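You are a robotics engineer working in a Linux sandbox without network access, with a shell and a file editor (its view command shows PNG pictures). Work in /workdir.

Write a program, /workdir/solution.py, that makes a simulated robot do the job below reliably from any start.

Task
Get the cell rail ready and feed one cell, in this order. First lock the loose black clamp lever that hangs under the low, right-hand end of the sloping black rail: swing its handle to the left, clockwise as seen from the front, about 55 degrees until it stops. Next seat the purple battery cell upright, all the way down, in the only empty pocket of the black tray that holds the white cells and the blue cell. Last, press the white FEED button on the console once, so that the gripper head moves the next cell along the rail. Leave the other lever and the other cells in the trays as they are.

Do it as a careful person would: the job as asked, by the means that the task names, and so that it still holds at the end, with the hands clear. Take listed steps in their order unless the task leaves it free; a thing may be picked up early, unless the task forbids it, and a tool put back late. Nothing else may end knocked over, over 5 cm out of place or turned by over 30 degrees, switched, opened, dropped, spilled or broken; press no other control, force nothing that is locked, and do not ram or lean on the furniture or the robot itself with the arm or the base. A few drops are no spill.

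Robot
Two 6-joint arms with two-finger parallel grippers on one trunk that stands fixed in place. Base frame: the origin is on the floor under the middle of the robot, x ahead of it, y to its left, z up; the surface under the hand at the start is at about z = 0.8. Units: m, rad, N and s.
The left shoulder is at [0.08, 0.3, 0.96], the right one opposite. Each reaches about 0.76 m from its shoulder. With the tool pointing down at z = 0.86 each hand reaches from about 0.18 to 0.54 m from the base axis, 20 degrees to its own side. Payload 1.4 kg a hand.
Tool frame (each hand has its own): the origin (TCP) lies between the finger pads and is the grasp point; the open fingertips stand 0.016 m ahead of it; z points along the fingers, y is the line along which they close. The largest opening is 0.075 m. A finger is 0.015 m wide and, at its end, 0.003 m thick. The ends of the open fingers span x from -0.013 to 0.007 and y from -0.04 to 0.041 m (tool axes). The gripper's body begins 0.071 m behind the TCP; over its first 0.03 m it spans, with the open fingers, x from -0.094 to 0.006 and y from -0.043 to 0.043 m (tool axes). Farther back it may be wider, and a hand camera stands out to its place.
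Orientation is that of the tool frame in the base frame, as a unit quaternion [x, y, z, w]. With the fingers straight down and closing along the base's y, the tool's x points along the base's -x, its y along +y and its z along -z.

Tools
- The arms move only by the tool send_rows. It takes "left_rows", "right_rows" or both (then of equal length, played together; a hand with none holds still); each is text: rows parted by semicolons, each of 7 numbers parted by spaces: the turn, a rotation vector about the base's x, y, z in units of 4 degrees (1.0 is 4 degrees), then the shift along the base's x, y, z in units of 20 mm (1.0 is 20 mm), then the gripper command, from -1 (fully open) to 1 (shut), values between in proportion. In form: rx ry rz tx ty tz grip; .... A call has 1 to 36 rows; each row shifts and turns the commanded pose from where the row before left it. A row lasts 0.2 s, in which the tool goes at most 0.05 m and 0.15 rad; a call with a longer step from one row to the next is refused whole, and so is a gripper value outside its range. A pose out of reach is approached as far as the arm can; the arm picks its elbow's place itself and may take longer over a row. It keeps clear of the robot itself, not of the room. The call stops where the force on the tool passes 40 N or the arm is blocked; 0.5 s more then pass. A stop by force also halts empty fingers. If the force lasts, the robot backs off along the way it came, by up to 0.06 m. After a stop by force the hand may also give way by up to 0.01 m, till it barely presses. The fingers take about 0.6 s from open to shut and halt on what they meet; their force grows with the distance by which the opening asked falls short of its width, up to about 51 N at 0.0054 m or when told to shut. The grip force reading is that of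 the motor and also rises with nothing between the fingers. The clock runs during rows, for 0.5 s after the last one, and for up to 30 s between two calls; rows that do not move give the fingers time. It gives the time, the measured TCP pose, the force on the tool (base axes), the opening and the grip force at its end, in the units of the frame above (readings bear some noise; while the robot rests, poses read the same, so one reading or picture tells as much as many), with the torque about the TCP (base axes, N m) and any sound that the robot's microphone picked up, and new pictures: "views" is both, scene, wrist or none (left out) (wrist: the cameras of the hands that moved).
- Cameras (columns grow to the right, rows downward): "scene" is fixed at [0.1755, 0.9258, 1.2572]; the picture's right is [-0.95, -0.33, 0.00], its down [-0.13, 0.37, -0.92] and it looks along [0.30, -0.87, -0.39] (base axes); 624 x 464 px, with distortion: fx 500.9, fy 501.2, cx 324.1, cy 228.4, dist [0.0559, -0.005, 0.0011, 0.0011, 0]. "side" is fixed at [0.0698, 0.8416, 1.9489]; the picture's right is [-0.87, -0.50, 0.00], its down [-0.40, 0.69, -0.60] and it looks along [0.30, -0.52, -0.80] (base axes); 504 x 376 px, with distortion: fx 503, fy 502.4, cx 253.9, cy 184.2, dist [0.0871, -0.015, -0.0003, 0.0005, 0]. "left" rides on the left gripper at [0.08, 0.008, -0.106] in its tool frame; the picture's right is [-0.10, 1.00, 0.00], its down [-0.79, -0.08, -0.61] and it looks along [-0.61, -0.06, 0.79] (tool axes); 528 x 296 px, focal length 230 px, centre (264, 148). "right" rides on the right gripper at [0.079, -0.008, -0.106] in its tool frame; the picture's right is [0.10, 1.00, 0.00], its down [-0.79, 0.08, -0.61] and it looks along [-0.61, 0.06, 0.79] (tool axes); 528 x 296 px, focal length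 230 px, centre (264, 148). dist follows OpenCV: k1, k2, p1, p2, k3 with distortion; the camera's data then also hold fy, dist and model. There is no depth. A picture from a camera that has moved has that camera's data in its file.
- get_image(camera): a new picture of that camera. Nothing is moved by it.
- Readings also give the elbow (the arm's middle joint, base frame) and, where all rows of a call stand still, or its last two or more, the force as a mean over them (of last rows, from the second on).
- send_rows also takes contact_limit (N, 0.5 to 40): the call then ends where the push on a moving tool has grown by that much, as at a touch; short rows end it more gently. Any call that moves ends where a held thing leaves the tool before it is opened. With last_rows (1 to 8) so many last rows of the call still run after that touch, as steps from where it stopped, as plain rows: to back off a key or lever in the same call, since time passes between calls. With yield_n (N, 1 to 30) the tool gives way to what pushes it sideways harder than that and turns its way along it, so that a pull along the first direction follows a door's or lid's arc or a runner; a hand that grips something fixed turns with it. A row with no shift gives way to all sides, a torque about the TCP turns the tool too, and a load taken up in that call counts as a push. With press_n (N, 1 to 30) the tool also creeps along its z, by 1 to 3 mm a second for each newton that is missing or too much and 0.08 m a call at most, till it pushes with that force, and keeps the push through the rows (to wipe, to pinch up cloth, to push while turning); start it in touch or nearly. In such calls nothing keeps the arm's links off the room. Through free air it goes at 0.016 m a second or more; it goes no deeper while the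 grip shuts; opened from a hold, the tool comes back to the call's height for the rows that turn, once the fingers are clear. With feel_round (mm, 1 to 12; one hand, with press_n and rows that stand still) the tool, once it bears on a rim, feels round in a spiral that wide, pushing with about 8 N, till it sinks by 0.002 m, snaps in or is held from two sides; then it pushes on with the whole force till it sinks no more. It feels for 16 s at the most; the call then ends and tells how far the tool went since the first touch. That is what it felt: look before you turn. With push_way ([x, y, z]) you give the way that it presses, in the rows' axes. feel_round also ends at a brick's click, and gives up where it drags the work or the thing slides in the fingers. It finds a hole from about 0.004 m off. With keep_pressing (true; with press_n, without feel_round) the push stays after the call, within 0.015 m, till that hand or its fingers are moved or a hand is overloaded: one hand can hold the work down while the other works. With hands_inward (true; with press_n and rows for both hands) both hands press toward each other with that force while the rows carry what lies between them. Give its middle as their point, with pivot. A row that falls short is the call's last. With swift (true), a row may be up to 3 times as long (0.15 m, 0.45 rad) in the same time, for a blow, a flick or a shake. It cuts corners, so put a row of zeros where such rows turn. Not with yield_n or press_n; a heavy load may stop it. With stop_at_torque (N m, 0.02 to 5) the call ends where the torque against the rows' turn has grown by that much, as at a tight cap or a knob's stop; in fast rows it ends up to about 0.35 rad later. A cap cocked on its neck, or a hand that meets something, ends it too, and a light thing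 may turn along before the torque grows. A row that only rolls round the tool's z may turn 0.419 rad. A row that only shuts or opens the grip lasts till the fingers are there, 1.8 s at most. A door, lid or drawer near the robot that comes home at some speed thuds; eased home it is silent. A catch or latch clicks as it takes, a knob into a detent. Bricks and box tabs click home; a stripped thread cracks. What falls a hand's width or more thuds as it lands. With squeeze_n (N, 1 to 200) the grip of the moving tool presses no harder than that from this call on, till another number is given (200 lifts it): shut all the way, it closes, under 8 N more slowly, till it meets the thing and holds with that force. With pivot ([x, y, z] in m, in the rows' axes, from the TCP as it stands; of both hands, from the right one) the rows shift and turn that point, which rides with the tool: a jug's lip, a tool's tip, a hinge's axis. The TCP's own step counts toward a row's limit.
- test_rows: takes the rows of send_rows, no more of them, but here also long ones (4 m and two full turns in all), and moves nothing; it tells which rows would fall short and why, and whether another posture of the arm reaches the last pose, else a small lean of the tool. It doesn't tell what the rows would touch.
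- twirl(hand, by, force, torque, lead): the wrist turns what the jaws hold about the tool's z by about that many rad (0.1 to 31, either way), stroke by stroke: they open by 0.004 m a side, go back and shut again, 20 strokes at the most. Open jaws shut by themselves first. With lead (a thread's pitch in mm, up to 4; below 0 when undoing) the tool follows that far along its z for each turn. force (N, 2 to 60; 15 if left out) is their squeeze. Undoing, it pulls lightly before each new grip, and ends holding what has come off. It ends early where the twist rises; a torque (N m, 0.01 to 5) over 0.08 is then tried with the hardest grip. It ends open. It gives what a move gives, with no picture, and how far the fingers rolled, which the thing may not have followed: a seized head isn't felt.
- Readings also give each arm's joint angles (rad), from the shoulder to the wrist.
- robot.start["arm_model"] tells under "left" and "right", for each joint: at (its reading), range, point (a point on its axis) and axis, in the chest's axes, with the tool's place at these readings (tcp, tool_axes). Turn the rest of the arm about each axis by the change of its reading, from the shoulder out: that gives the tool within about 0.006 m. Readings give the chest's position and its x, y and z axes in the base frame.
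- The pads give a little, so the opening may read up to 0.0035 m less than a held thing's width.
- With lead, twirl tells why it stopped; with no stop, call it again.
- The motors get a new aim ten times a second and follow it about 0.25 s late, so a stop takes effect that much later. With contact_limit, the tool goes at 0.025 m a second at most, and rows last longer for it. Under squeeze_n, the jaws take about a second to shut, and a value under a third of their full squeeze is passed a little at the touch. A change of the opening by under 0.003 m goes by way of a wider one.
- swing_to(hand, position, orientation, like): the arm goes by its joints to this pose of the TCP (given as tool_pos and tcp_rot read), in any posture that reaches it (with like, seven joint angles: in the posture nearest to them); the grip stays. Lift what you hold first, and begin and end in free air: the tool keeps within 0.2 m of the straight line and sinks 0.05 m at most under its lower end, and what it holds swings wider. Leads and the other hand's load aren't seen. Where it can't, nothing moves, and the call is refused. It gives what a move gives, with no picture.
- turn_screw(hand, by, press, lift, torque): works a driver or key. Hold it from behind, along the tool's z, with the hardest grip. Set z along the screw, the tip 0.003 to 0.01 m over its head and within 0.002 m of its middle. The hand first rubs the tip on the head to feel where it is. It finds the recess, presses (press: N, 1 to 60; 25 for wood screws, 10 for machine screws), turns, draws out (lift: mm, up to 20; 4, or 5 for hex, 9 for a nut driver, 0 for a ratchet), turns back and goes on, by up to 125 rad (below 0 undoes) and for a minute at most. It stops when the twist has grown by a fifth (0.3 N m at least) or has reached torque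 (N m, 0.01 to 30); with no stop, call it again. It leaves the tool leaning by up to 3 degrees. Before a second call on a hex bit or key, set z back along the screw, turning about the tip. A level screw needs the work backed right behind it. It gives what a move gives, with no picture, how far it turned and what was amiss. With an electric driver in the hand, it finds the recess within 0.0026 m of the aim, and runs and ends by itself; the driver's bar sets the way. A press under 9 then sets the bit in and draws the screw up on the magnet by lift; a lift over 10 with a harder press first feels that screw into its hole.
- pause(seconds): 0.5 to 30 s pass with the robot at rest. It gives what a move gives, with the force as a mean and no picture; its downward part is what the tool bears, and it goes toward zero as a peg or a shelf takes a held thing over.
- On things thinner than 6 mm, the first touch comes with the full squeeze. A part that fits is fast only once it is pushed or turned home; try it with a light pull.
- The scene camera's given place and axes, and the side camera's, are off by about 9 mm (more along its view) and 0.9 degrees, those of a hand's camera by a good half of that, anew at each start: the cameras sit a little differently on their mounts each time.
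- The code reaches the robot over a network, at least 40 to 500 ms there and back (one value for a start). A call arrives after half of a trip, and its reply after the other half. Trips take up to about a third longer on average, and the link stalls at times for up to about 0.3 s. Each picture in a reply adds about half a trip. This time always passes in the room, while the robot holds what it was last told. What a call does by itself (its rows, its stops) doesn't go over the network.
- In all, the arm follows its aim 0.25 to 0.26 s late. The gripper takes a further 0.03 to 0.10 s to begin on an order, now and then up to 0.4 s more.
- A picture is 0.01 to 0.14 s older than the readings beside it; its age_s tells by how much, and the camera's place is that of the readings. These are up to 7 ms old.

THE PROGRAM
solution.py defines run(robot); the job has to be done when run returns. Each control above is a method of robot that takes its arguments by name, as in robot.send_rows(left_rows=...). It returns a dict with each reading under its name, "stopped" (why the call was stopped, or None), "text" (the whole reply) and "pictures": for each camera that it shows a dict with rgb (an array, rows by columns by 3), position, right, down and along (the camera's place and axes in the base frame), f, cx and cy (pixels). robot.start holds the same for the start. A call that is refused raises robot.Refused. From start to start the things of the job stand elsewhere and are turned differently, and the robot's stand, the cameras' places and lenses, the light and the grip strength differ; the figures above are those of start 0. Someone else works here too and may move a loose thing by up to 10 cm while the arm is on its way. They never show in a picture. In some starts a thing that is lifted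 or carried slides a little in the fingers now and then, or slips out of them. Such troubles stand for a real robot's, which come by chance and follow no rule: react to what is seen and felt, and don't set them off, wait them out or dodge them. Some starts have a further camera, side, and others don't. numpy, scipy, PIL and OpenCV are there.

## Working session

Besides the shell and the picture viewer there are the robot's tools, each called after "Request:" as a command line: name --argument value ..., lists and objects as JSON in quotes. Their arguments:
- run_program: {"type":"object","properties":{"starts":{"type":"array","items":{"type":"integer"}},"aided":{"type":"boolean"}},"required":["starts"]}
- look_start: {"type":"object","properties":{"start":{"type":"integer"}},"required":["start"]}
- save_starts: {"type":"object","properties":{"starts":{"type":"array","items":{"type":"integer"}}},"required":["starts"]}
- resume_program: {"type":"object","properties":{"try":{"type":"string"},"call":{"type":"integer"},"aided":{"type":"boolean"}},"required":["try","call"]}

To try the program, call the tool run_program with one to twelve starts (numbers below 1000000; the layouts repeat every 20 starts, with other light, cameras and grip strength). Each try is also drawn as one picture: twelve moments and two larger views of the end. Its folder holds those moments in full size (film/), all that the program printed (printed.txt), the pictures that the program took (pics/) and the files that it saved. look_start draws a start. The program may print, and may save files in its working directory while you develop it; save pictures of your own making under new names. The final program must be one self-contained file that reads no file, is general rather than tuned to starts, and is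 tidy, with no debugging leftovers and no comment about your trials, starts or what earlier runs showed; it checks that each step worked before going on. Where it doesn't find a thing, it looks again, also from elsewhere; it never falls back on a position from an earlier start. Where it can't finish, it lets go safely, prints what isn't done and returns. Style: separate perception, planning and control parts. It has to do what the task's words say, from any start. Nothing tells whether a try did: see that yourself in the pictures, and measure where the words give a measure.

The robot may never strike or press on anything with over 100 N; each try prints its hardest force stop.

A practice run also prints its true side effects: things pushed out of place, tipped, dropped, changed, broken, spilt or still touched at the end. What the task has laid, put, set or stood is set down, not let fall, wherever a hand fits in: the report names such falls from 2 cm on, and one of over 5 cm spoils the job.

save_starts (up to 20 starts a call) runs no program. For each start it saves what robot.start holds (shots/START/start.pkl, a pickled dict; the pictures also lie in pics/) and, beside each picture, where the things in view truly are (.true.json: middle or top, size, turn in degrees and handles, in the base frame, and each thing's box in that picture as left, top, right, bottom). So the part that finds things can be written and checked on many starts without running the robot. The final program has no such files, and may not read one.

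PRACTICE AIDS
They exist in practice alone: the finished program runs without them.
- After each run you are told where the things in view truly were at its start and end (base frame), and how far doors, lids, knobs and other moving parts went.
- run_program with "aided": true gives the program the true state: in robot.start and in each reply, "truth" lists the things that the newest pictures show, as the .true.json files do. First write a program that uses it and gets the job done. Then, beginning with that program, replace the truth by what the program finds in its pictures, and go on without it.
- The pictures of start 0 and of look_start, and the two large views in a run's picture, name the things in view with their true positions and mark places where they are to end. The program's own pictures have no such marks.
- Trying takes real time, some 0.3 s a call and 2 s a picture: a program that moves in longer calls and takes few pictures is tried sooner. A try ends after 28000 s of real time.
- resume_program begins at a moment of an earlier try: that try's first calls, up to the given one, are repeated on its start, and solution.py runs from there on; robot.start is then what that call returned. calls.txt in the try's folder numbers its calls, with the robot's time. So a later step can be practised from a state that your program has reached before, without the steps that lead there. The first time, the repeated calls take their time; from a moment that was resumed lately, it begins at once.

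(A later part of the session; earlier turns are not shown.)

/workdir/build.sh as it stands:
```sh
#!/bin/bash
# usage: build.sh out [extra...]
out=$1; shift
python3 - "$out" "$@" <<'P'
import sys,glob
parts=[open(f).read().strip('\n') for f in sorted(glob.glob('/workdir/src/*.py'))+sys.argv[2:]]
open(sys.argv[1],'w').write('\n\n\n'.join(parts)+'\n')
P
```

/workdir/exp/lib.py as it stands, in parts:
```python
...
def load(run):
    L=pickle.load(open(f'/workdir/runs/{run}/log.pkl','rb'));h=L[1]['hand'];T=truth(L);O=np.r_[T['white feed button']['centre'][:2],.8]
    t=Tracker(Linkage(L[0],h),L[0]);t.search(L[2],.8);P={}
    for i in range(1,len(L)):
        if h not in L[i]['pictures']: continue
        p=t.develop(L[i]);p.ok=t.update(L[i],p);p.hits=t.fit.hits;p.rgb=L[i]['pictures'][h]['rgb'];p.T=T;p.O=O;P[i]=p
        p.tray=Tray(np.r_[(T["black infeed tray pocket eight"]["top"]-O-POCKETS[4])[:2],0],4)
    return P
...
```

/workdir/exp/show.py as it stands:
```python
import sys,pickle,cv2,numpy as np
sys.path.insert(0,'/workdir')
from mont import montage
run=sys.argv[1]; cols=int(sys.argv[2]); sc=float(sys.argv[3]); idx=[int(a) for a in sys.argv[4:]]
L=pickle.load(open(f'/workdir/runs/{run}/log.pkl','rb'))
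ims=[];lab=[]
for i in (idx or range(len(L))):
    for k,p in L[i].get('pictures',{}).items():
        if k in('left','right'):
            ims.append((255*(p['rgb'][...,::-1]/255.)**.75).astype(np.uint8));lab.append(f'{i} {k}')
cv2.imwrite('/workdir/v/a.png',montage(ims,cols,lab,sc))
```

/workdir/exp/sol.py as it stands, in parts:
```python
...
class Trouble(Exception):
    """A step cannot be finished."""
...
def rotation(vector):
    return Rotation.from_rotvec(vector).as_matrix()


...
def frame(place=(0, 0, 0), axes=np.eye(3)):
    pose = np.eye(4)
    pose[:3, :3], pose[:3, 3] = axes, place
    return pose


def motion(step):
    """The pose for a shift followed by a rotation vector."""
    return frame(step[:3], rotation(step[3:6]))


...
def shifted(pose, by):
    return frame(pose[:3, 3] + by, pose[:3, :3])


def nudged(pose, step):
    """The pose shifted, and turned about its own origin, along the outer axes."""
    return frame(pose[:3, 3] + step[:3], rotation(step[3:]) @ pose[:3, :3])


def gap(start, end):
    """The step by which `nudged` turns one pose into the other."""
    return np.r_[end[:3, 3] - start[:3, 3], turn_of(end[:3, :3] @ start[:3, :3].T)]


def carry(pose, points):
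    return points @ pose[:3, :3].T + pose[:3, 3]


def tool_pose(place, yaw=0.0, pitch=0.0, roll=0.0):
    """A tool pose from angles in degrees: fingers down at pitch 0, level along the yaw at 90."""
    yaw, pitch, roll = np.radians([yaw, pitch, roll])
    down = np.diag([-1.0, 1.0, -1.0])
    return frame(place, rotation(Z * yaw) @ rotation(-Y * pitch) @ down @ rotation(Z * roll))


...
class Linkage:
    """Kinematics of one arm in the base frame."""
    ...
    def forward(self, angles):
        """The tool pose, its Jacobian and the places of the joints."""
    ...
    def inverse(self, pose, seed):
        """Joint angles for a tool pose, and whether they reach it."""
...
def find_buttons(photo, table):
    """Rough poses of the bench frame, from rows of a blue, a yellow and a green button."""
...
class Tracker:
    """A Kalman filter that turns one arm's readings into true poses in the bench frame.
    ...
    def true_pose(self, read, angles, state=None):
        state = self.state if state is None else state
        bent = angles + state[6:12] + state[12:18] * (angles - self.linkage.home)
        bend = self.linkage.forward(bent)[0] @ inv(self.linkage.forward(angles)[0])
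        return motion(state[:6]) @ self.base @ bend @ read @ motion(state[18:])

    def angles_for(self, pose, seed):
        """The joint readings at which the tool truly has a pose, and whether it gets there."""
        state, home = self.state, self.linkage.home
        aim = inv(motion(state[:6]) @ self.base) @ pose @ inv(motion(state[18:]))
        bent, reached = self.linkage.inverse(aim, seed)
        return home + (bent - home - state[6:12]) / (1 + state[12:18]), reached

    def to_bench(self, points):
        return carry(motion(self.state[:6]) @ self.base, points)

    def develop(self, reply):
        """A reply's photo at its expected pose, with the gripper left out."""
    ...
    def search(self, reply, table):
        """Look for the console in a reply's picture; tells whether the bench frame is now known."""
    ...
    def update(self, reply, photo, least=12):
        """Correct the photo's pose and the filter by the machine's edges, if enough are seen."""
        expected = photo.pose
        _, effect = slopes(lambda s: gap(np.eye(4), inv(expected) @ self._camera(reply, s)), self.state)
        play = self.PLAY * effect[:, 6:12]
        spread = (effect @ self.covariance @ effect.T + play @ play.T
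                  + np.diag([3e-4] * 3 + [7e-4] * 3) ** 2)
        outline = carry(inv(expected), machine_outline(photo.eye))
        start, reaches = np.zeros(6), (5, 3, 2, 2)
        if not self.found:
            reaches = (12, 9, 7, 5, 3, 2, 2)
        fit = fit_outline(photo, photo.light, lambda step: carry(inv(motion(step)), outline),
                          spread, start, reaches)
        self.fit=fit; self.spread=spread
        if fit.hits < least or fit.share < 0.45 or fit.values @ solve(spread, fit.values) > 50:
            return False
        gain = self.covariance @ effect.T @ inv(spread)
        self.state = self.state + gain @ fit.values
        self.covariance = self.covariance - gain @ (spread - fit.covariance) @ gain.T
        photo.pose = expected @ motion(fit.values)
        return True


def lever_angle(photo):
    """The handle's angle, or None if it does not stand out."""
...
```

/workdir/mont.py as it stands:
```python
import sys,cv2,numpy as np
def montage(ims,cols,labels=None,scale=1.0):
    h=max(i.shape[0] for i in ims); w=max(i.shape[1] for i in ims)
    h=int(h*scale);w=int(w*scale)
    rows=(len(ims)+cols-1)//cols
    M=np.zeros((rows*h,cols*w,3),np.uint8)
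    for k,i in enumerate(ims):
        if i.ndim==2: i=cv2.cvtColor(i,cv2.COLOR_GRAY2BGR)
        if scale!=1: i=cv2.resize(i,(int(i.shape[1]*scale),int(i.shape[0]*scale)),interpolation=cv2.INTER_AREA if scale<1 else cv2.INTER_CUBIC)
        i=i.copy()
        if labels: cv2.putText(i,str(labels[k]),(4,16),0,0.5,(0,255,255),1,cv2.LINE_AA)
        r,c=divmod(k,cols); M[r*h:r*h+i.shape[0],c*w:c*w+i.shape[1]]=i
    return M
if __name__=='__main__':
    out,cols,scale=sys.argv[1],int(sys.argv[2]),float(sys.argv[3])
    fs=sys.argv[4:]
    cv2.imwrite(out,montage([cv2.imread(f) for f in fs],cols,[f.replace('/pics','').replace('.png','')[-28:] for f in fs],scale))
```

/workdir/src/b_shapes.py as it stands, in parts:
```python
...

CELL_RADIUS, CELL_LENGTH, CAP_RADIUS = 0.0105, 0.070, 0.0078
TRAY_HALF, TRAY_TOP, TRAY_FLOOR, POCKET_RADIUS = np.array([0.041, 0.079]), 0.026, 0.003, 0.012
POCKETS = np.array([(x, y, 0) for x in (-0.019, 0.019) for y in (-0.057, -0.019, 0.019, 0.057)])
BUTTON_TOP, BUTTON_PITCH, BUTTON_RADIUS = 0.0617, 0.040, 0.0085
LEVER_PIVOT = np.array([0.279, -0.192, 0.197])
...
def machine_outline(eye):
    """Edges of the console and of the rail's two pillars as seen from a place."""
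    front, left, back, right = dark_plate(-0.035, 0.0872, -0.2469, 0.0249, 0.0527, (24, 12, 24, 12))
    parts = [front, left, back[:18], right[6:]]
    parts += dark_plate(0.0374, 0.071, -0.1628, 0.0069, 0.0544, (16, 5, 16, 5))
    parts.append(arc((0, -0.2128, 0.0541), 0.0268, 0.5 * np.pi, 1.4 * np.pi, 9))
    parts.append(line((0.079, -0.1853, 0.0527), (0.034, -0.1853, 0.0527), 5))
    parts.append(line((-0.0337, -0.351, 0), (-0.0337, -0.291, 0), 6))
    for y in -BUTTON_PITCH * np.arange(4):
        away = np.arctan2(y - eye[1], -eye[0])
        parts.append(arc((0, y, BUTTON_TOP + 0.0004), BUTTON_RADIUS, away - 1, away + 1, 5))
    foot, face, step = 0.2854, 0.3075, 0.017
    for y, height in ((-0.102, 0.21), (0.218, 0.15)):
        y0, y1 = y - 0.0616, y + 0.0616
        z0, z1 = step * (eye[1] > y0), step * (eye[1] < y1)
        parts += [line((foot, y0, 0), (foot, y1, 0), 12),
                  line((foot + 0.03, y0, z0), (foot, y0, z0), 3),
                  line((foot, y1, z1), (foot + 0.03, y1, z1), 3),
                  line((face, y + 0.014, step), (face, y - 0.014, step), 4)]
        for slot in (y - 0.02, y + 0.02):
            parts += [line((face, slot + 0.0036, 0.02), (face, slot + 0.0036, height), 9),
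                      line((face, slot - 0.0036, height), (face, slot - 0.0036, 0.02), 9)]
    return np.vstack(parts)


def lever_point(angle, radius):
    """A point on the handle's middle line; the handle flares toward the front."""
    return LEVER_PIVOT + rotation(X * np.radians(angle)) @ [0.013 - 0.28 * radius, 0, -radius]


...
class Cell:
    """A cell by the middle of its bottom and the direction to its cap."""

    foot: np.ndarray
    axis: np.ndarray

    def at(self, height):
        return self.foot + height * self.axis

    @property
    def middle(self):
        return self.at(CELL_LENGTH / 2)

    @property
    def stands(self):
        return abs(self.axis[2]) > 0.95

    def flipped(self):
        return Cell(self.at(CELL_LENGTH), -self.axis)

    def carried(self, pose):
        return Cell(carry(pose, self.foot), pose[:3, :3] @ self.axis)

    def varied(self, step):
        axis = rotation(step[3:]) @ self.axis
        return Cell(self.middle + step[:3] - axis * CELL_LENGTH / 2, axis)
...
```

View /workdir/v/a.png

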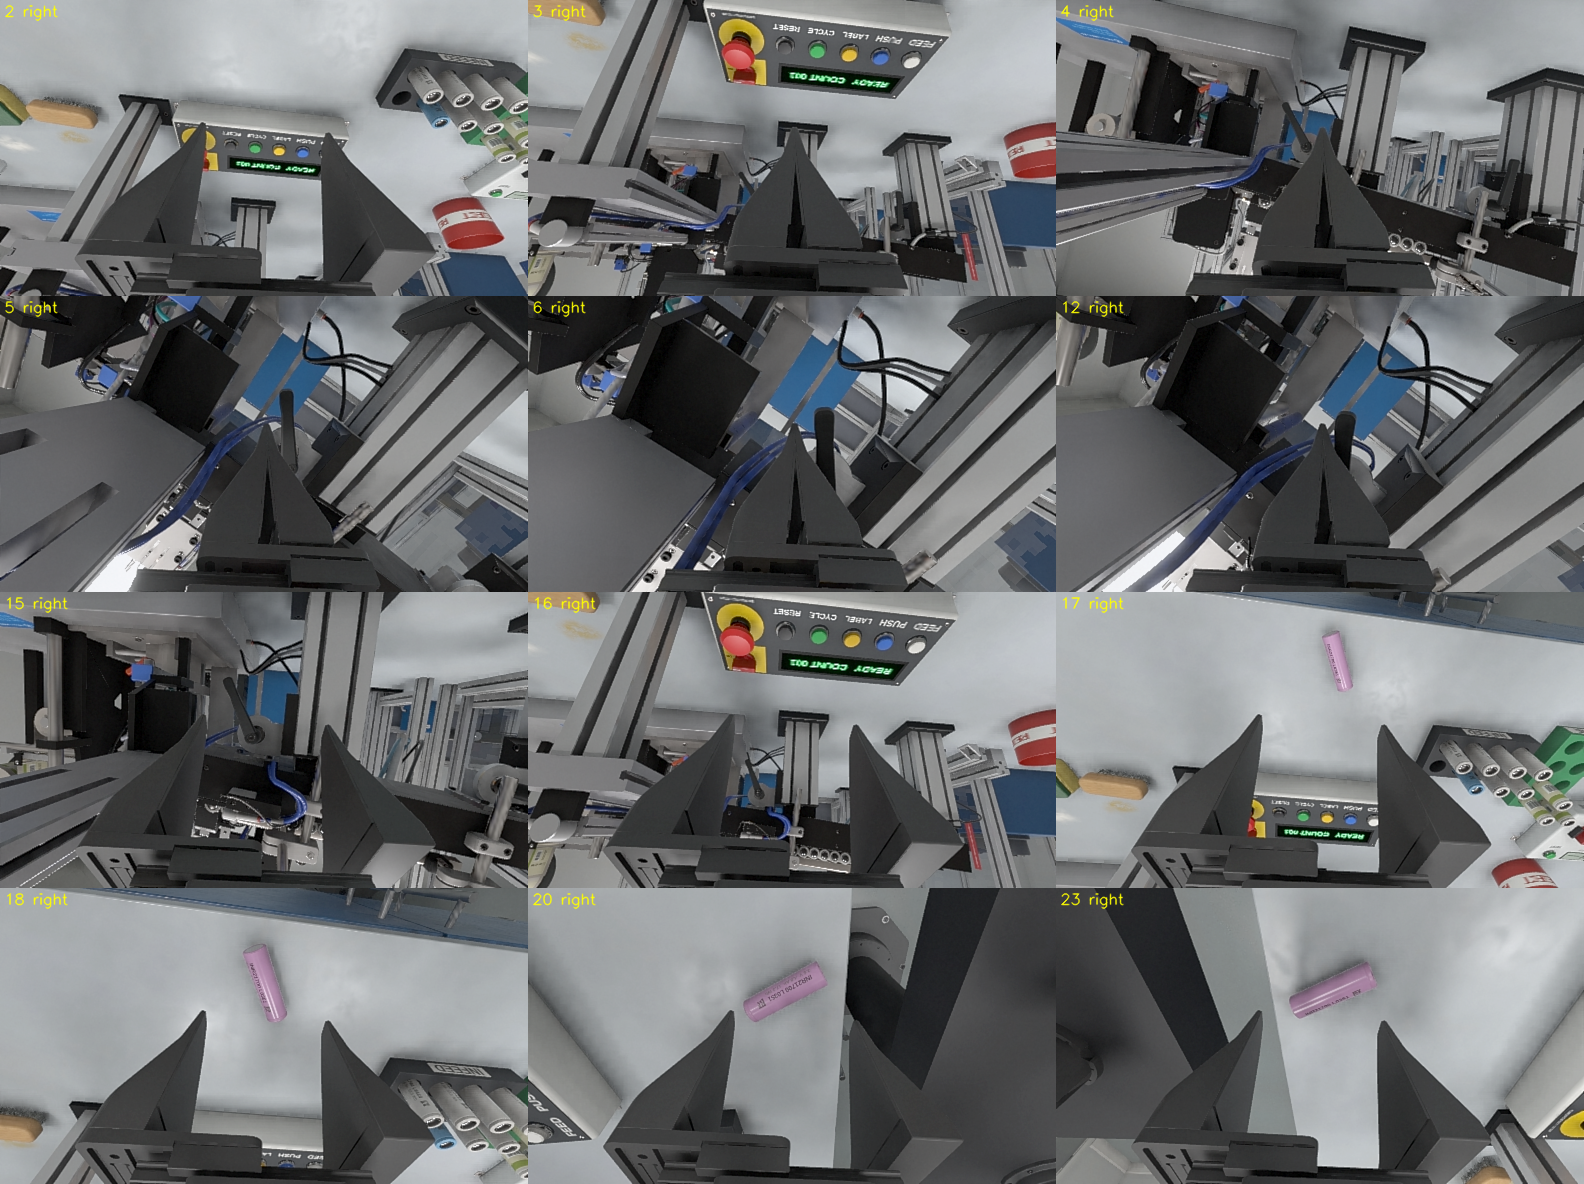

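```bash
cd /workdir && python3 - <<'P'
import re
p='src/b_shapes.py';s=open(p).read()
s=s.replace("0.0105, 0.070, 0.0078","0.0104, 0.070, 0.0074")
s=s.replace("np.array([0.041, 0.079]), 0.026, 0.003, 0.012","np.array([0.0405, 0.0785]), 0.026, 0.003, 0.0124")
s=s.replace("0.0617, 0.040","0.0607, 0.040").replace("0.0527","0.0517").replace("0.0544","0.0534").replace("0.0541","0.0531")
s=s.replace("(-0.0337, -0.351, 0), (-0.0337, -0.291, 0)","(-0.0344, -0.351, 0), (-0.0344, -0.291, 0)").replace("0.2854, 0.3075, 0.017","0.2839, 0.3075, 0.016")
open(p,'w').write(s)
p='src/c_photo.py';s=open(p).read()
s=s.replace('''        start, reaches = np.zeros(6), (5, 3, 2, 2)
        if not self.found:
            reaches = (12, 9, 7, 5, 3, 2, 2)
''','''        reaches = (5, 3, 2, 2) if self.found else (12, 9, 7, 5, 3, 2, 2)
''').replace("spread, start, reaches)","spread, reaches=reaches)")
open(p,'w').write(s)
p='src/a_geometry.py';s=open(p).read()
s=s.replace('''def carry(pose, points):''','''def path_through(poses, stride, turn):
    """Poses along straight legs, at most a stride and a turn apart, without the first one."""
    path = []
    for start, end in zip(poses, poses[1:]):
        step = gap(start, end)
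        count = int(max(norm(step[:3]) / stride, norm(step[3:]) / turn)) + 1
        path += [nudged(start, step * (k + 1) / count) for k in range(count)]
    return path


def carry(pose, points):''')
open(p,'w').write(s)
P
cat > src/f_control.py <<'P'
# ======================================================================================
# Control
# ======================================================================================

ROW_TIME, MOST_ROWS, WIDEST = 0.2, 36, 0.075
BRISK, STEADY, SLOW = 0.13, 0.06, 0.025     # speeds
NO_PUSH = np.zeros(6)


class Hand:
    """Moves one soft arm to true poses: in the base frame until the bench is found, then in that.

    Each joint is sent beyond its goal by what friction, sag and a wanted push take away.
    """

    STIFFNESS = np.array([80, 80, 80, 10, 10, 10])
    FRICTION = np.array([0.0025, 0.0115, 0.009, 0.0055, 0.004, 0.004])

    def __init__(self, robot, side):
        self.robot, self.side = robot, side
        self.linkage = Linkage(robot.start, side)
        self.tracker = Tracker(self.linkage, robot.start)
        self.sag, self.drag, self.play, self.push = np.zeros((4, 6))
        self.opening, self.photo = WIDEST, None
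        self._take(robot.start)
        self.aim = self.first_pose = self.pose

    def _take(self, reply):
        read, angles = self.linkage.read(reply)
        self.reply, self.width = reply, reply[self.side + "_width"]
        self.angles = self.linkage.inverse(read, angles)[0]
        meant = self.angles - self.play
        self.pose = self.tracker.true_pose(self.linkage.forward(meant)[0], meant)

    def _send(self, aims, look, **options):
        for first in range(0, len(aims), MOST_ROWS):
            rows, last = [], self.aim
            for aim in aims[first:first + MOST_ROWS]:
                step, last = gap(last, aim), aim
                row = np.r_[np.degrees(step[3:]) / 4, step[:3] / 0.02, 1 - 2 * self.opening / WIDEST]
                rows.append(" ".join(f"{value:.5f}" for value in row))
            views = "wrist" if look and first + MOST_ROWS >= len(aims) else "none"
            self._take(self.robot.send_rows(**{self.side + "_rows": ";".join(rows)}, views=views,
                                            **options))
            self.aim, self.photo = last, None
            if self.reply["stopped"]:
                self.aim, self.push = self.linkage.read(self.reply)[0], NO_PUSH
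                raise Trouble(f"the {self.side} arm was stopped: {self.reply['stopped']}")
        if look and self.tracker.found:
            self._develop()

    def _develop(self):
        self.photo = self.tracker.develop(self.reply)
        self.tracker.update(self.reply, self.photo)
        self.pose = self.photo.pose @ inv(self.tracker.mount)
        self.play = self.angles - self.tracker.angles_for(self.pose, self.angles)[0]

    def _aims(self, path, pushes):
        aims, angles, drag = [], self.angles, self.drag
        for pose, push in zip(path, pushes):
            goal, reached = self.tracker.angles_for(pose, angles)
            if not reached:
                raise Trouble(f"the {self.side} arm cannot reach where it has to go")
            drag = np.clip(drag + (goal + self.play - angles) / 0.0006, -1, 1)
            angles = goal + self.play
            strain = self.tracker.torques(angles, push) / self.STIFFNESS
            aims.append(self.linkage.forward(angles + self.sag + drag * self.FRICTION + strain)[0])
        self.drag, self.push = drag, pushes[-1]
        return path_through([self.aim] + aims + aims[-1:], 0.045, 0.14)

    def move(self, *poses, speed=BRISK, opening=None, look=False):
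        """Go through poses in free air, and learn from the outcome how far the joints sag."""
        before = self.angles
        self.press(*poses, speed=speed, opening=opening, look=look)
        lag = self.linkage.inverse(self.aim, self.angles)[0] - self.angles
        moved = (abs(self.drag) == 1) & (abs(self.angles - before) > 0.001)
        sag = np.where(abs(self.drag) == 1, lag - self.drag * self.FRICTION, self.sag)
        self.sag = np.clip(sag, -0.03, 0.03)

    def press(self, *poses, push=NO_PUSH, speed=SLOW, opening=None, look=False):
        """Go through poses in touch with something, building up a force and a torque."""
        self.opening = self.opening if opening is None else opening
        path = path_through([self.pose, *poses], speed * ROW_TIME, min(5 * speed * ROW_TIME, 0.11))
        self._send(self._aims(path, np.linspace(self.push, push, len(path) + 1)[1:]), look)

    def grip(self, opening, look=False):
        self.opening = opening
        self._send([self.aim] * 3, look)

    def look(self):
        """A photo from where the hand is."""
        if self.photo is None:
            self._send([self.aim], True)
        return self.photo

    def find_bench(self, table):
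        """Look for the console in the last picture."""
        if self.tracker.search(self.reply, table):
            self._develop()
        return self.tracker.found
P
python3 - <<'P'
p='/workdir/src/c_photo.py';s=open(p).read()
s=s.replace('''    def to_bench(self, points):
        return carry(motion(self.state[:6]) @ self.base, points)
''','''    @property
    def stand(self):
        """The pose of the robot's base."""
        return motion(self.state[:6]) @ self.base

    def torques(self, angles, push):
        """The joint torques that give a force and a torque at the tool."""
        return self.linkage.forward(angles)[1].T @ (push.reshape(2, 3) @ self.stand[:3, :3]).ravel()
''').replace("aim = inv(motion(state[:6]) @ self.base) @ pose","aim = inv(self.stand) @ pose")
open(p,'w').write(s)
P
cat > exp/log.py <<'P'
import pickle,sys,traceback
np.set_printoptions(precision=1,suppress=True,linewidth=200)
LOG=[];OUT=[];TRUTH={}
def say(*a): OUT.append(' '.join(str(x) for x in a))
def _truth(r):
    t=r.get('truth',[]);TRUTH.update({x['name']:x for x in (t if isinstance(t,list) else t['things'])})
_send0=Hand._send
def _send(s,aims,look,**o):
    try: _send0(s,aims,look,**o)
    finally:
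        r=s.reply;_truth(r);f=sys._getframe(1);names=[]
        while f and f.f_code.co_name!='run': names.append(f.f_code.co_name);f=f.f_back
        g=getattr(s,'goal',s.pose);e=gap(g,s.pose)
        lag=s.linkage.inverse(s.aim,s.angles)[0]-s.angles-s.drag*s.FRICTION-s.sag
        say(len(LOG),'<'.join(n for n in names[:4] if n not in('press',)),r['time_s'],'at',s.pose[:3,3]*1e3,'err',e[:3]*1e3,np.degrees(e[3:]),'lag',(lag*1e3).round().astype(int),'w',round(s.width*1e3,1),r['stopped'] or '',r.get('sound') or '')
        LOG.append(dict(r,hand=s.side,pose=s.pose,cam=None if s.photo is None else s.photo.pose,mount=s.tracker.mount,goal=g,covered=None if s.photo is None else np.packbits(s.photo.covered),who=names))
Hand._send=_send
_aims0=Hand._aims
def _aims(s,path,pushes): s.goal=path[-1];return _aims0(s,path,pushes)
Hand._aims=_aims
_run0=run
def run(robot):
    LOG[:]=[dict(robot.start)];OUT[:]=[];_truth(robot.start)
    try: _run0(robot)
    except Exception: print(traceback.format_exc()[-900:])
    finally: open('out.txt','w').write('\n'.join(OUT)+'\n');pickle.dump(LOG,open('log.pkl','wb'))
P
cat > exp/e4.py <<'P'
def lever_grip(angle, back=0.0):
    level = tool_pose(np.zeros(3), pitch=86)[:3, :3]
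    return frame(lever_point(angle, 0.047) - back * X, rotation(X * np.radians(angle)) @ level)
def run(robot):
    side='left' if TRUTH['white feed button']['centre'][1]>0.1 else 'right'
    h=Hand(robot,side)
    h.move(shifted(h.pose,.04*Z),tool_pose([.33,h.pose[1,3],1.02],0,15),look=True);assert h.find_bench(.8)
    h.move(tool_pose([-.08,-.15,.23],0,30),look=True,opening=.04)
    h.move(tool_pose([.08,-.17,.2],0,50),look=True);print(lever_angle(h.photo))
    h.move(tool_pose([.17,-.175,.19],0,68),look=True);a=lever_angle(h.photo);print(a)
    h.move(lever_grip(0,.07),lever_grip(a,.045),look=True,opening=.034);print(lever_angle(h.photo))
    h.move(lever_grip(a),speed=STEADY,look=True);print(lever_angle(h.photo))
    h.grip(0,look=True)
    ang=lambda:np.degrees(np.arctan2(h.pose[2,1],h.pose[1,1]))
    def rep(): print('roll %.1f pos %.1f'%(ang(),np.degrees(np.arctan2(*((h.pose[:3,3]-LEVER_PIVOT)[1:]*[1,-1])))),TRUTH['right black clamp lever']['now'],h.width,h.reply[side+'_torque'],lever_angle(h.photo))
    rep()
    for goal,tq in((-25,.2),(-10,.3),(5,.3),(16,.3),(16,.5),(16,.8)):
        h.press(*[lever_grip(x) for x in np.linspace(ang(),goal,4)[1:]],push=np.r_[0,0,0,tq,0,0],speed=STEADY,look=True);rep()
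    h.press(h.pose,look=True);rep()
    h.grip(.034,look=True);rep()
    h.move(lever_grip(16,.05),speed=STEADY,look=True);rep()
    h.move(tool_pose([.17,-.175,.19],0,68),look=True,opening=.04);rep()
    h.move(tool_pose([.08,-.17,.2],0,50),tool_pose([-.08,-.15,.23],0,30),look=True,opening=0)
    R=tool_pose([0,0,0],15,25);tip=R[:3,:3]@[.0055,0,.0155]
    at=lambda z:shifted(R,Z*(BUTTON_TOP+z)-tip)
    h.move(at(.05),look=True);h.move(at(.012),speed=STEADY,look=True);h.move(at(.005),speed=SLOW,look=True)
    for F in(0,2,4,7):
        h.press(at(-.002),push=np.r_[0,0,-F,0,0,0],look=True);print(F,TRUTH['white feed button']['now'],h.reply['text'][-150:] if F==4 else '',set(h.reply)-set(robot.start))
    h.move(at(.03),speed=STEADY,look=True)
    h.move(tool_pose([-.05,-.08,.2],0,30),look=True)
    for i in range(4): h._send([h.aim]*4,True)
P
./build.sh solution.py exp/e4.py exp/log.py && ./build.sh exp/sol.py && cd exp && python3 t3.py
```

```text
005_start9
1  tray 74/100 52 58 61 nan 3 52 56 60 [0.5 0.6] -0.1
2  lever -37.5 8.1 2.7
3  lever -39.0 5.5 2.8
5  lever 24.5 2.8 0.4
9  lever -38.0 8.9 2.9
11  tray 41/54 55 60 nan nan -0 52 57 nan none lever -36.5 6.3 2.8
12  cell 0/48 18/48 none lever -38.5 5.4 4.1
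13  cell 10/48 23/48 none lever -38.5 6.2 4.5
14  tray 77/94 53 57 nan nan -4 39 47 45 [0.3 0.4] -0.1 lever -38.0 5.4 0.9
15  lever -38.0 6.3 2.2
17  tray 97/117 57 55 49 53 -8 47 52 nan [0.2 0.2] -0.1 lever None 1.5 1.1
20  lever -39.5 4.2 2.1
21  tray 82/99 60 61 nan 61 -1 43 59 nan [0.6 0.1] 0.1 cell 12/34 24/26 [ 217.4 1268.1] lever 27.5 2.4 0.3
22  tray 77/93 57 60 59 57 -1 45 nan nan [ 0.6 -0.2] 0.1
23  tray 75/93 60 56 62 61 -1 53 nan 58 [ 0.5 -0.2] 0.1
24  tray 61/92 60 51 58 58 -1 53 60 59 [0.6 0. ] 0.1
26  lever -38.0 7.0 2.5
27  lever -37.5 7.3 2.4
28  lever -40.0 7.9 1.7
29  lever -41.5 7.4 4.0
30  lever -40.0 8.1 1.3
31  lever -40.0 2.5 0.7
005_start13
1  tray 64/89 28 33 24 33 -0 28 30 21 [-0.4 -0.7] -0.3 cell 44/48 25/48 [0.5 1.2]
2  cell 47/48 24/37 [0.5 0.9]
3  cell 45/48 29/48 [0.9 0.9]
5  tray 54/74 25 nan nan nan -0 24 nan nan [-0.1  0.3] -0.1 cell 25/26 9/30 [-0.   0.1]
9  tray 85/109 26 22 26 22 -0 30 21 15 [-0.1  0.3] -0.0 lever -37.5 6.2 2.4
11  tray 72/88 21 19 14 nan -0 15 12 18 [-0.1 -0.3] -0.3 cell 37/40 29/48 [0.8 0.4] lever -37.5 8.7 2.7
12  cell 43/48 20/48 [2.6 1.4] lever -37.0 7.7 3.0
13  tray 38/83 1 -18 -17 -16 -2 2 -20 1 none cell 21/48 0/48 none lever -37.0 4.0 0.6
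14  tray 49/78 8 6 3 nan -1 -0 10 1 none cell 45/48 27/48 [-0.   1.4]
15  tray 85/106 36 37 37 35 -0 31 33 33 [-0. -0.] -0.0
16  tray 77/92 45 44 45 nan 0 39 40 37 [-0.1  0. ] 0.0
17  tray 67/90 30 31 26 23 -0 31 26 17 [-0.2 -0.4] 0.2 cell 41/48 24/46 [-0.2  0.9]
18  tray 50/66 29 nan nan nan -0 29 nan nan [-0.1  0.3] -0.1 lever -38.0 6.8 2.3
21  tray 77/102 45 45 30 33 -0 35 31 nan [0.1 0.1] -0.0
22  tray 68/100 49 39 36 1 41 39 nan 1 none
23  tray 56/74 58 50 46 41 1 43 44 31 [-0.1 -0.8] 0.0 cell 0/48 19/48 none
24  tray 54/72 59 54 41 41 1 41 41 36 [ 0.1 -0.5] 0.1 cell 0/48 20/48 none
26  tray 41/80 -7 33 35 38 -1 0 36 34 none lever -38.0 7.5 3.8
27  lever -38.5 8.9 2.2
28  lever -38.5 8.6 1.0
29  lever -41.0 5.2 1.3
30  lever -39.5 8.9 0.7
31  lever -39.5 2.5 0.8
32  tray 59/76 37 32 37 nan -0 31 30 28 [ 0.  -0.2] -0.0 lever -38.5 2.4 0.0
005_start18
1  tray 70/90 40 43 41 45 nan 36 39 33 none cell 48/48 16/48 [0.3 0.1]
2  tray 86/110 38 35 34 38 -1 35 30 29 [ 0. -0.] -0.0 cell 25/48 12/48 none lever 17.0 2.3 1.5
3  tray 74/98 34 33 34 31 -0 30 28 26 [ 0.3 -0. ] -0.0 cell 17/18 5/28 none lever -35.0 3.4 1.7
5  tray 89/106 33 34 34 37 nan 31 33 27 none cell 21/48 12/48 none lever 26.0 2.9 0.1
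9  tray 85/109 38 39 36 35 -1 31 37 33 [0.1 0.2] 0.0 cell 23/48 12/48 none lever -37.0 5.0 3.1
11  tray 82/104 21 24 18 17 -0 25 20 18 [0.3 0.3] -0.2 cell 27/28 15/29 [ 1.  -0.2] lever -38.0 5.2 1.8
12  tray 50/98 -0 0 -1 -0 2 17 -3 -1 none cell 38/41 22/45 [ 1.6 -0.2] lever -20.5 3.3 2.6
13  tray 80/95 15 19 28 26 5 9 24 23 [ 0.3 -0.1] -0.3 cell 5/48 27/48 none lever -8.0 2.9 1.4
14  lever -39.0 6.5 0.9
15  tray 47/52 51 54 nan nan -0 46 nan nan [ 0.1 -0. ] -0.1 cell 34/35 13/33 [-0.  -0.4]
16  cell 45/48 16/48 [-0.1 -0.9]
17  lever None 1.2 0.9
18  tray 82/100 48 43 43 41 nan 40 39 33 none
20  tray 68/77 nan 45 43 42 nan nan nan 35 none cell 2/48 26/48 none
21  tray 77/96 46 nan 48 47 -0 33 nan nan [0.  0.1] 0.0 lever -39.0 6.9 1.8
22  tray 89/107 59 46 54 52 -1 44 nan 38 [ 0. -0.] 0.1 lever 9.5 3.3 1.6
23  tray 76/90 59 58 50 53 0 38 48 45 [-0.  -0.2] -0.0 lever None 1.3 0.0
24  tray 64/78 56 56 50 53 -0 46 46 44 [-0.1 -0.2] 0.0 cell 9/48 21/48 none
26  lever -38.0 6.4 1.9
27  lever -38.5 6.1 1.9
28  lever -40.0 7.2 1.8
29  lever -41.0 6.8 3.9
30  lever -45.0 5.8 1.6
31  lever -13.0 1.5 0.8
005_start3
1  tray 79/103 45 43 45 41 -1 37 33 33 [0.3 0.5] -0.0
2  tray 87/108 47 46 41 40 1 34 32 30 [0.1 0.2] 0.1
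3  tray 77/106 42 37 37 36 -0 40 24 25 [0.5 0.4] 0.0
5  tray 78/100 48 47 42 45 -1 41 41 34 [0.2 0.3] -0.0
9  tray 33/50 nan nan nan nan -2 43 44 39 none
11  tray 75/100 29 26 28 28 -1 31 27 24 [0.5 0.3] -0.2
12  cell 0/48 23/48 none
13  tray 46/62 43 37 nan nan -0 36 35 31 [ 0.3 -0. ] -0.0 cell 10/48 22/48 none
14  tray 69/101 43 36 35 27 -0 27 24 28 [-0.1  0.3] 0.1 lever -37.5 7.4 1.2
17  cell 29/36 28/40 [-0.9  1.9]
18  tray 61/86 55 58 55 53 1 40 41 44 [0.2 0.4] 0.1 lever -38.5 6.2 0.4
20  tray 40/75 53 56 nan nan -1 42 43 41 none lever None 1.2 0.2
21  tray 80/100 49 47 45 nan -1 41 43 nan [0.1 0.2] 0.1
22  tray 74/97 52 54 nan 45 -0 46 44 nan [0.2 0.1] 0.1
23  tray 68/87 53 59 54 57 -0 43 nan nan [ 0.1 -0. ] 0.1
24  tray 61/87 52 52 59 51 -2 47 nan 50 [0.2 0.2] 0.1
26  lever -38.0 9.0 2.4
27  lever -38.0 8.0 2.6
28  lever -39.0 8.4 1.6
29  lever -40.0 8.0 2.4
30  lever -38.5 8.3 0.8
006_start32
2  tray 77/100 52 52 49 nan -1 40 40 43 [0.5 0.6] 0.0
3  lever -37.5 5.8 0.4
5  lever -37.5 7.9 0.9
9  lever -30.0 3.7 0.7
11  lever -22.5 3.5 0.6
12  lever -22.0 3.1 0.7
15  lever -28.0 6.6 2.2
16  lever -25.5 8.6 2.8
17  tray 77/96 47 45 49 47 nan 36 44 43 none cell 21/48 37/48 [1.9 0.8]
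18  tray 62/74 nan 52 40 nan nan 41 38 31 none cell 9/48 39/48 [-0.4  0. ]
20  cell 3/48 46/48 [-0.2  0.6]
21  tray 62/70 nan 51 44 nan nan 39 38 36 none cell 8/48 38/48 [-0.3 -1.6]
22  cell 1/48 47/48 [ 0.9 -1.6]
23  cell 2/48 45/48 [ 0.2 -1.7]
```

Request:
run_program --starts '[1]' --aided true

```text
start 1: the program ran to its end; ended at 2 s after 1 calls; force stops 0; side effects: none; picture: runs/007_start1/film.png
truly, at the start (base frame, m): right black clamp lever middle [0.801, -0.283, 0.982], turned to 55.0 degrees (shut 0.0, open 55.0); purple returned cell middle [0.287, -0.221, 0.835], turned 16.0 degrees; black infeed tray pocket eight top [0.473, 0.003, 0.803], turned -90.0 degrees; white feed button middle [0.517, -0.079, 0.857], slid to -0.0 (shut 0.0, open 0.003); red emergency stop middle [0.517, -0.292, 0.877], slid to 0.0 (shut 0.0, open 0.006); red tester probe middle [0.522, 0.33, 0.856], slid to 0.0 (shut 0.0, open 0.013); black reset button middle [0.517, -0.239, 0.857], slid to -0.0 (shut 0.0, open 0.003); green finished tray middle [0.471, 0.21, 0.813], turned -90.0 degrees; labelled cell middle [0.528, 0.229, 0.838], turned -27.0 degrees; green cycle button middle [0.517, -0.199, 0.857], slid to -0.0 (shut 0.0, open 0.003); red main switch middle [0.571, -0.292, 0.862], turned to 90.0 degrees (shut 0.0, open 90.0); labelled cell middle [0.528, 0.191, 0.838], turned -136.0 degrees; yellow label button middle [0.517, -0.159, 0.857], slid to -0.0 (shut 0.0, open 0.003); tester contact pin middle [0.522, 0.438, 0.854], slid to -0.0 (shut 0.0, open 0.004); new cell middle [0.435, 0.117, 0.838], turned -110.0 degrees; new cell middle [0.473, 0.117, 0.838], turned 129.0 degrees
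truly, at the end (base frame, m): right black clamp lever middle [0.801, -0.283, 0.982], turned to 55.0 degrees (shut 0.0, open 55.0); purple returned cell middle [0.287, -0.221, 0.835], turned 16.0 degrees; black infeed tray pocket eight top [0.473, 0.003, 0.803], turned -90.0 degrees; white feed button middle [0.517, -0.079, 0.857], slid to -0.0 (shut 0.0, open 0.003); red tester probe middle [0.522, 0.33, 0.856], slid to 0.0 (shut 0.0, open 0.013); green finished tray middle [0.471, 0.21, 0.813], turned -90.0 degrees; labelled cell middle [0.49, 0.191, 0.838], turned -161.0 degrees; labelled cell middle [0.528, 0.229, 0.838], turned -27.0 degrees; labelled cell middle [0.528, 0.191, 0.838], turned -136.0 degrees; tester contact pin middle [0.522, 0.438, 0.854], slid to -0.0 (shut 0.0, open 0.004); new cell middle [0.435, 0.117, 0.838], turned -110.0 degrees; new cell middle [0.473, 0.117, 0.838], turned 129.0 degrees; green test button middle [0.603, 0.322, 0.845], slid to -0.0 (shut 0.0, open 0.003); new cell middle [0.435, 0.079, 0.838], turned 94.0 degrees; red emergency stop middle [0.517, -0.292, 0.877], slid to 0.0 (shut 0.0, open 0.006); new cell middle [0.473, 0.079, 0.838], turned 46.0 degrees
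truly, parts that move: right black clamp lever turns from 0 (shut) to 55 (open) degrees: 55 at the start, 55 to 55 on the way, 55 at the end; white feed button slides from 0 (shut) to 3 (open) mm: -0 at the start, -0 to -0 on the way, -0 at the end; red emergency stop slides from 0 (shut) to 6 (open) mm: 0 at the start, 0 to 0 on the way, 0 at the end; red tester probe slides from 0 (shut) to 13 (open) mm: 0 at the start, 0 to 0 on the way, 0 at the end; black reset button slides from 0 (shut) to 3 (open) mm: -0 at the start, -0 to -0 on the way, -0 at the end; green cycle button slides from 0 (shut) to 3 (open) mm: -0 at the start, -0 to -0 on the way, -0 at the end; red main switch turns from 0 (shut) to 90 (open) degrees: 90 at the start, 90 to 90 on the way, 90 at the end; yellow label button slides from 0 (shut) to 3 (open) mm: -0 at the start, -0 to -0 on the way, -0 at the end
Traceback (most recent call last):
  File "solution.py", line 855, in run
    try: _run0(robot)
         ~~~~~^^^^^^^
  File "solution.py", line 805, in run
    h.move(shifted(h.pose,.04*Z),tool_pose([.33,h.pose[1,3],1.02],0,15),look=True);assert h.find_bench(.8)
                                                                                          ~~~~~~~~~~~~^^^^
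AssertionError
```

```bash
cd /workdir && cat runs/007_start1/out.txt && python3 exp/show.py 007_start1 2 1.5 1 && cd exp && python3 - <<'P'
from lib import *
L=pickle.load(open('/workdir/runs/007_start1/log.pkl','rb'))
t=Tracker(Linkage(L[0],'right'),L[0]);print(t.mount is not None)
p=t.develop(L[1]);print(find_buttons(p,.8));print(t.search(L[1],.8),getattr(t,'fit',None) and (t.fit.hits,t.fit.shown))
P
```

```text
1 move 2.3 at [ 328.8 -302.1 1019.3] err [-1.2  0.5 -0.7] [ 0.2  0.2 -0.1] lag [ 1  2 -4 -1  4 -2] w 74.9  
True
[]
False None
```

View /workdir/v/a.png

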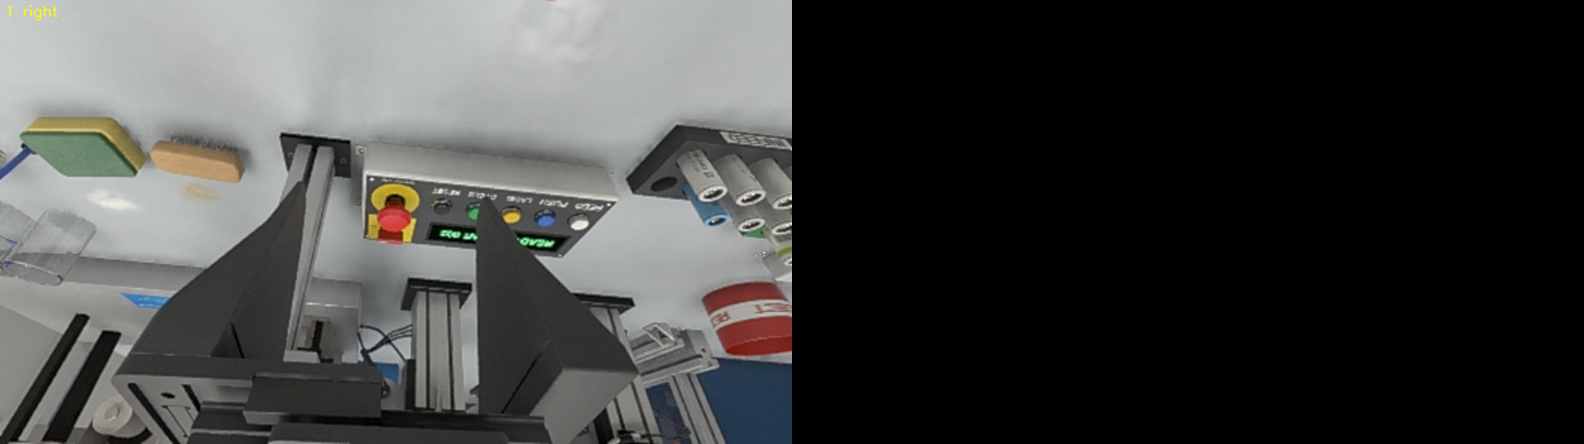

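```bash
cd /workdir && sed -i 's/\[.33,h.pose\[1,3\],1.02\],0,15/[.36,h.pose[1,3],1.01],0,25/' exp/e4.py && ./build.sh solution.py exp/e4.py exp/log.py
```

```text
(no output)
```

Request:
run_program --starts '[1]' --aided true

```text
start 1: the program ran to its end; ended at 56 s after 31 calls; force stops 0; side effects: none; picture: runs/008_start1/film.png
truly, at the start (base frame, m): right black clamp lever middle [0.801, -0.283, 0.982], turned to 55.0 degrees (shut 0.0, open 55.0); purple returned cell middle [0.287, -0.221, 0.835], turned 16.0 degrees; black infeed tray pocket eight top [0.473, 0.003, 0.803], turned -90.0 degrees; white feed button middle [0.517, -0.079, 0.857], slid to -0.0 (shut 0.0, open 0.003); red emergency stop middle [0.517, -0.292, 0.877], slid to 0.0 (shut 0.0, open 0.006); red tester probe middle [0.522, 0.33, 0.856], slid to 0.0 (shut 0.0, open 0.013); black reset button middle [0.517, -0.239, 0.857], slid to -0.0 (shut 0.0, open 0.003); green finished tray middle [0.471, 0.21, 0.813], turned -90.0 degrees; labelled cell middle [0.528, 0.229, 0.838], turned -27.0 degrees; green cycle button middle [0.517, -0.199, 0.857], slid to -0.0 (shut 0.0, open 0.003); red main switch middle [0.571, -0.292, 0.862], turned to 90.0 degrees (shut 0.0, open 90.0); labelled cell middle [0.528, 0.191, 0.838], turned -136.0 degrees; yellow label button middle [0.517, -0.159, 0.857], slid to -0.0 (shut 0.0, open 0.003); tester contact pin middle [0.522, 0.438, 0.854], slid to -0.0 (shut 0.0, open 0.004); new cell middle [0.435, 0.117, 0.838], turned -110.0 degrees; new cell middle [0.473, 0.117, 0.838], turned 129.0 degrees
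truly, at the end (base frame, m): right black clamp lever middle [0.801, -0.266, 0.979], turned to -0.0 degrees (shut 0.0, open 55.0); purple returned cell middle [0.287, -0.221, 0.835], turned 16.0 degrees; black infeed tray pocket eight top [0.473, 0.003, 0.803], turned -90.0 degrees; white feed button middle [0.517, -0.079, 0.857], slid to -0.0 (shut 0.0, open 0.003); red tester probe middle [0.522, 0.33, 0.856], slid to 0.0 (shut 0.0, open 0.013); green finished tray middle [0.471, 0.21, 0.813], turned -90.0 degrees; yellow label button middle [0.517, -0.159, 0.857], slid to -0.0 (shut 0.0, open 0.003); labelled cell middle [0.49, 0.191, 0.838], turned -161.0 degrees; blue push button middle [0.517, -0.119, 0.857], slid to -0.0 (shut 0.0, open 0.003); green cycle button middle [0.517, -0.199, 0.857], slid to -0.0 (shut 0.0, open 0.003); labelled cell middle [0.528, 0.229, 0.838], turned -27.0 degrees; black reset button middle [0.517, -0.239, 0.857], slid to -0.0 (shut 0.0, open 0.003); labelled cell middle [0.528, 0.191, 0.838], turned -136.0 degrees; red emergency stop middle [0.517, -0.292, 0.877], slid to 0.0 (shut 0.0, open 0.006); tester contact pin middle [0.522, 0.438, 0.854], slid to -0.0 (shut 0.0, open 0.004); new cell middle [0.435, 0.117, 0.838], turned -110.0 degrees
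truly, parts that move: right black clamp lever turns from 0 (shut) to 55 (open) degrees: 55 at the start, -0 to 55 on the way, -0 at the end; white feed button slides from 0 (shut) to 3 (open) mm: -0 at the start, -0 to 3 on the way, -0 at the end; red emergency stop slides from 0 (shut) to 6 (open) mm: 0 at the start, 0 to 0 on the way, 0 at the end; red tester probe slides from 0 (shut) to 13 (open) mm: 0 at the start, 0 to 0 on the way, 0 at the end; black reset button slides from 0 (shut) to 3 (open) mm: -0 at the start, -0 to -0 on the way, -0 at the end; green cycle button slides from 0 (shut) to 3 (open) mm: -0 at the start, -0 to -0 on the way, -0 at the end; red main switch turns from 0 (shut) to 90 (open) degrees: 90 at the start, 90 to 90 on the way, 90 at the end; yellow label button slides from 0 (shut) to 3 (open) mm: -0 at the start, -0 to -0 on the way, -0 at the end
-38.5
-40.0
-36.5
-37.5
roll -39.5 pos -38.9 55.0 0.0133 [0.2, -0.04, 0.07] -37.5
roll -25.6 pos -27.2 42.8 0.0129 [-0.33, -0.27, -0.07] None
roll -10.1 pos -11.1 27.5 0.0129 [-0.27, -0.41, -0.05] None
roll 4.8 pos 3.9 12.8 0.0129 [-0.26, -0.14, -0.17] None
roll 15.7 pos 14.8 1.9 0.0129 [-0.29, -0.04, -0.21] None
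roll 17.0 pos 16.2 0.6 0.0129 [-0.3, -0.28, -0.14] None
roll 17.7 pos 17.0 -0.0 0.0129 [-0.44, -0.45, -0.07] None
roll 17.6 pos 16.9 0.0 0.0129 [-0.01, -0.22, -0.03] None
roll 17.6 pos 17.0 -0.0 0.0339 [-0.02, -0.01, 0.01] 17.0
roll 16.1 pos 11.9 -0.0 0.0339 [0.05, 0.1, 0.04] 16.5
roll 0.0 pos 72.0 -0.0 0.0398 [0.02, -0.05, 0.01] 17.0
0 0.0004  {"right joints allow a turn about the tool's z of"}
2 0.0029  {"right joints allow a turn about the tool's z of", 'heard'}
4 0.0029 ol's z of: [1.92, -2.269]
chest position: [0.0001, -0.0001, 0.9601]
chest axes: [[1.0, 0.0, 0.0001], [0.0, 1.0, 0.0], [-0.0001, 0.0, 1.0]]
heard: thud {"right joints allow a turn about the tool's z of", 'heard'}
7 0.003  {"right joints allow a turn about the tool's z of"}
```

```bash
cd /workdir && cat runs/008_start1/out.txt
```

```text
1 move 2.1 at [ 360.2 -302.2 1011.3] err [0.2 0.4 1.3] [-0.  -0.3  0.2] lag [-2  3  1  1  0  2] w 74.9  
2 move 4.0 at [ -80.1 -150.3  226.5] err [-0.1 -0.3 -3.5] [ 0.1  0.7 -0.2] lag [  1 -11   3  -3   1  -4] w 40.2  
3 move 6.4 at [  77.5 -168.4  199.2] err [-2.5  1.6 -0.8] [0.1 0.3 0. ] lag [-1  5 -1 -8 -1 -3] w 40.2  
4 move 8.1 at [ 169.2 -175.7  192.2] err [-0.8 -0.7  2.2] [-0.2 -0.4  0. ] lag [  0   7 -11  10   0   6] w 40.2  
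5 move 11.0 at [ 236.1 -222.7  160.3] err [ 2.2 -0.5 -0.7] [ 0.1  0.1 -0.3] lag [ 1 -3  8 -1  3 -3] w 33.9  
6 move 12.7 at [ 278.8 -220.6  161.6] err [-0.   1.6  0.6] [ 0.2 -0.3 -0.2] lag [-1 -2  1  2 -9  0] w 33.9  
7 grip 14.4 at [ 278.8 -220.4  161.8] err [-0.   1.8  0.8] [ 0.5 -0.2  0. ] lag [ 1 -1  2 -1  5 -4] w 13.3  
8  16.5 at [ 279.  -212.1  157.8] err [ 0.2 -0.2  3.4] [-0.6 -0.6 -0.2] lag [-1  3 -3  7 -5 30] w 12.9  
9  18.6 at [ 279.3 -200.4  153.8] err [ 0.5 -0.3  3.1] [-0.1 -0.6 -0.2] lag [-1  2 -2  8 -7 31] w 12.9  
10  20.8 at [ 279.1 -189.   152.3] err [ 0.2 -1.1  2.2] [-0.2 -0.8 -0.3] lag [ 0  1 -5 16 -7 34] w 12.9  
11  22.9 at [ 279.1 -180.5  153.7] err [ 0.3 -1.5  1.9] [-0.3 -0.5 -0.3] lag [ 0  3 -7 11 -9 33] w 12.9  
12  24.4 at [ 279.2 -179.4  153.8] err [ 0.4 -0.4  2. ] [ 1.  -0.5 -0.3] lag [ 0 -1  1  5 -8 33] w 12.9  
13  25.9 at [ 279.3 -178.9  154.1] err [0.4 0.1 2.3] [ 1.7 -0.4 -0.3] lag [ -1   2  -6   8 -10  49] w 12.9  
14  27.1 at [ 279.2 -178.8  153.7] err [-0.1  0.1 -0.4] [-0.1  0.  -0.1] lag [-1  0 -1  1 -1  3] w 12.9  
15 grip 29.1 at [ 279.2 -178.9  154.1] err [-0.1  0.1  0. ] [-0.1  0.  -0.1] lag [ 0  1 -2  2 -1  3] w 33.9  
16 move 31.0 at [ 227.5 -181.   144.8] err [-1.4 -2.  -7.1] [0.1 0.9 0. ] lag [ 2 -5 -5 -5  5 -3] w 33.9  
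17 move 32.7 at [ 170.1 -174.1  191.2] err [0.1 0.9 1.2] [ 0.  -0.4  0.2] lag [ 0  3 -9 16  5  2] w 39.8  
18 move 35.9 at [ -80.4 -149.4  234.4] err [-0.4  0.6  4.4] [-0.  -0.6  0.4] lag [-2 11  1 -2 -1  6] w 0.0  
19 move 38.4 at [ -2.1  -1.5 125.5] err [-0.6 -1.1 -1.5] [-0.2  0.1 -0.4] lag [ 2 -3  1 -3 -1 -3] w 0.0  
20 move 40.1 at [-2.   0.2 88.6] err [-0.4  0.6 -0.5] [0.  0.3 0.2] lag [-1 -5  8 -6  2  1] w 0.0  
21 move 41.4 at [-1.9 -0.2 80.4] err [-0.4  0.2 -1.6] [0.1 0.  0. ] lag [  0   2 -10   9  -1   0] w 0.0  
22  42.7 at [-1.9 -0.2 77.7] err [-0.4  0.2  2.6] [ 0.1 -0.1  0. ] lag [ 1  4  3 -5  0 -2] w 0.0  
23  43.8 at [-1.7 -0.1 75. ] err [-0.2  0.3 -0.1] [-0.   0.2  0. ] lag [ 2  7 18  1  2  1] w 0.0  
24  45.0 at [-1.7 -0.1 75. ] err [-0.2  0.3 -0. ] [-0.   0.2  0. ] lag [-1 21 22 16 -2 -2] w 0.0  
25  46.1 at [-1.8 -0.2 74.9] err [-0.3  0.2 -0.2] [-0.   0.2  0. ] lag [ 0 40 28 38  0 -1] w 0.0  
26 move 47.6 at [ -1.9  -0.7 103.5] err [-0.3 -0.3 -3.5] [-0.3  0.8 -0. ] lag [  1 -13  16 -13   1   0] w 0.0  
27 move 49.8 at [-49.7 -79.2 203.1] err [0.3 0.8 3.1] [ 0.3 -0.5  0.2] lag [0 6 0 2 2 3] w 0.0  
28  51.3 at [-50.  -79.4 203.1] err [0.  0.6 3.1] [ 0.2 -0.4  0.1] lag [ 0 -2  2 -2  0 -2] w 0.0  
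29  52.8 at [-50.  -79.5 203.1] err [0.  0.5 3.1] [ 0.2 -0.4  0.1] lag [ 1 -2  2 -2  0 -2] w 0.0  
30  54.3 at [-50.  -79.6 203. ] err [-0.   0.4  3. ] [ 0.2 -0.4  0.1] lag [ 1 -1  2 -2  0 -2] w 0.0  
31  55.8 at [-50.  -79.7 203. ] err [-0.   0.3  3. ] [ 0.2 -0.4  0.1] lag [ 1 -1  1 -2  0 -2] w 0.0  
```

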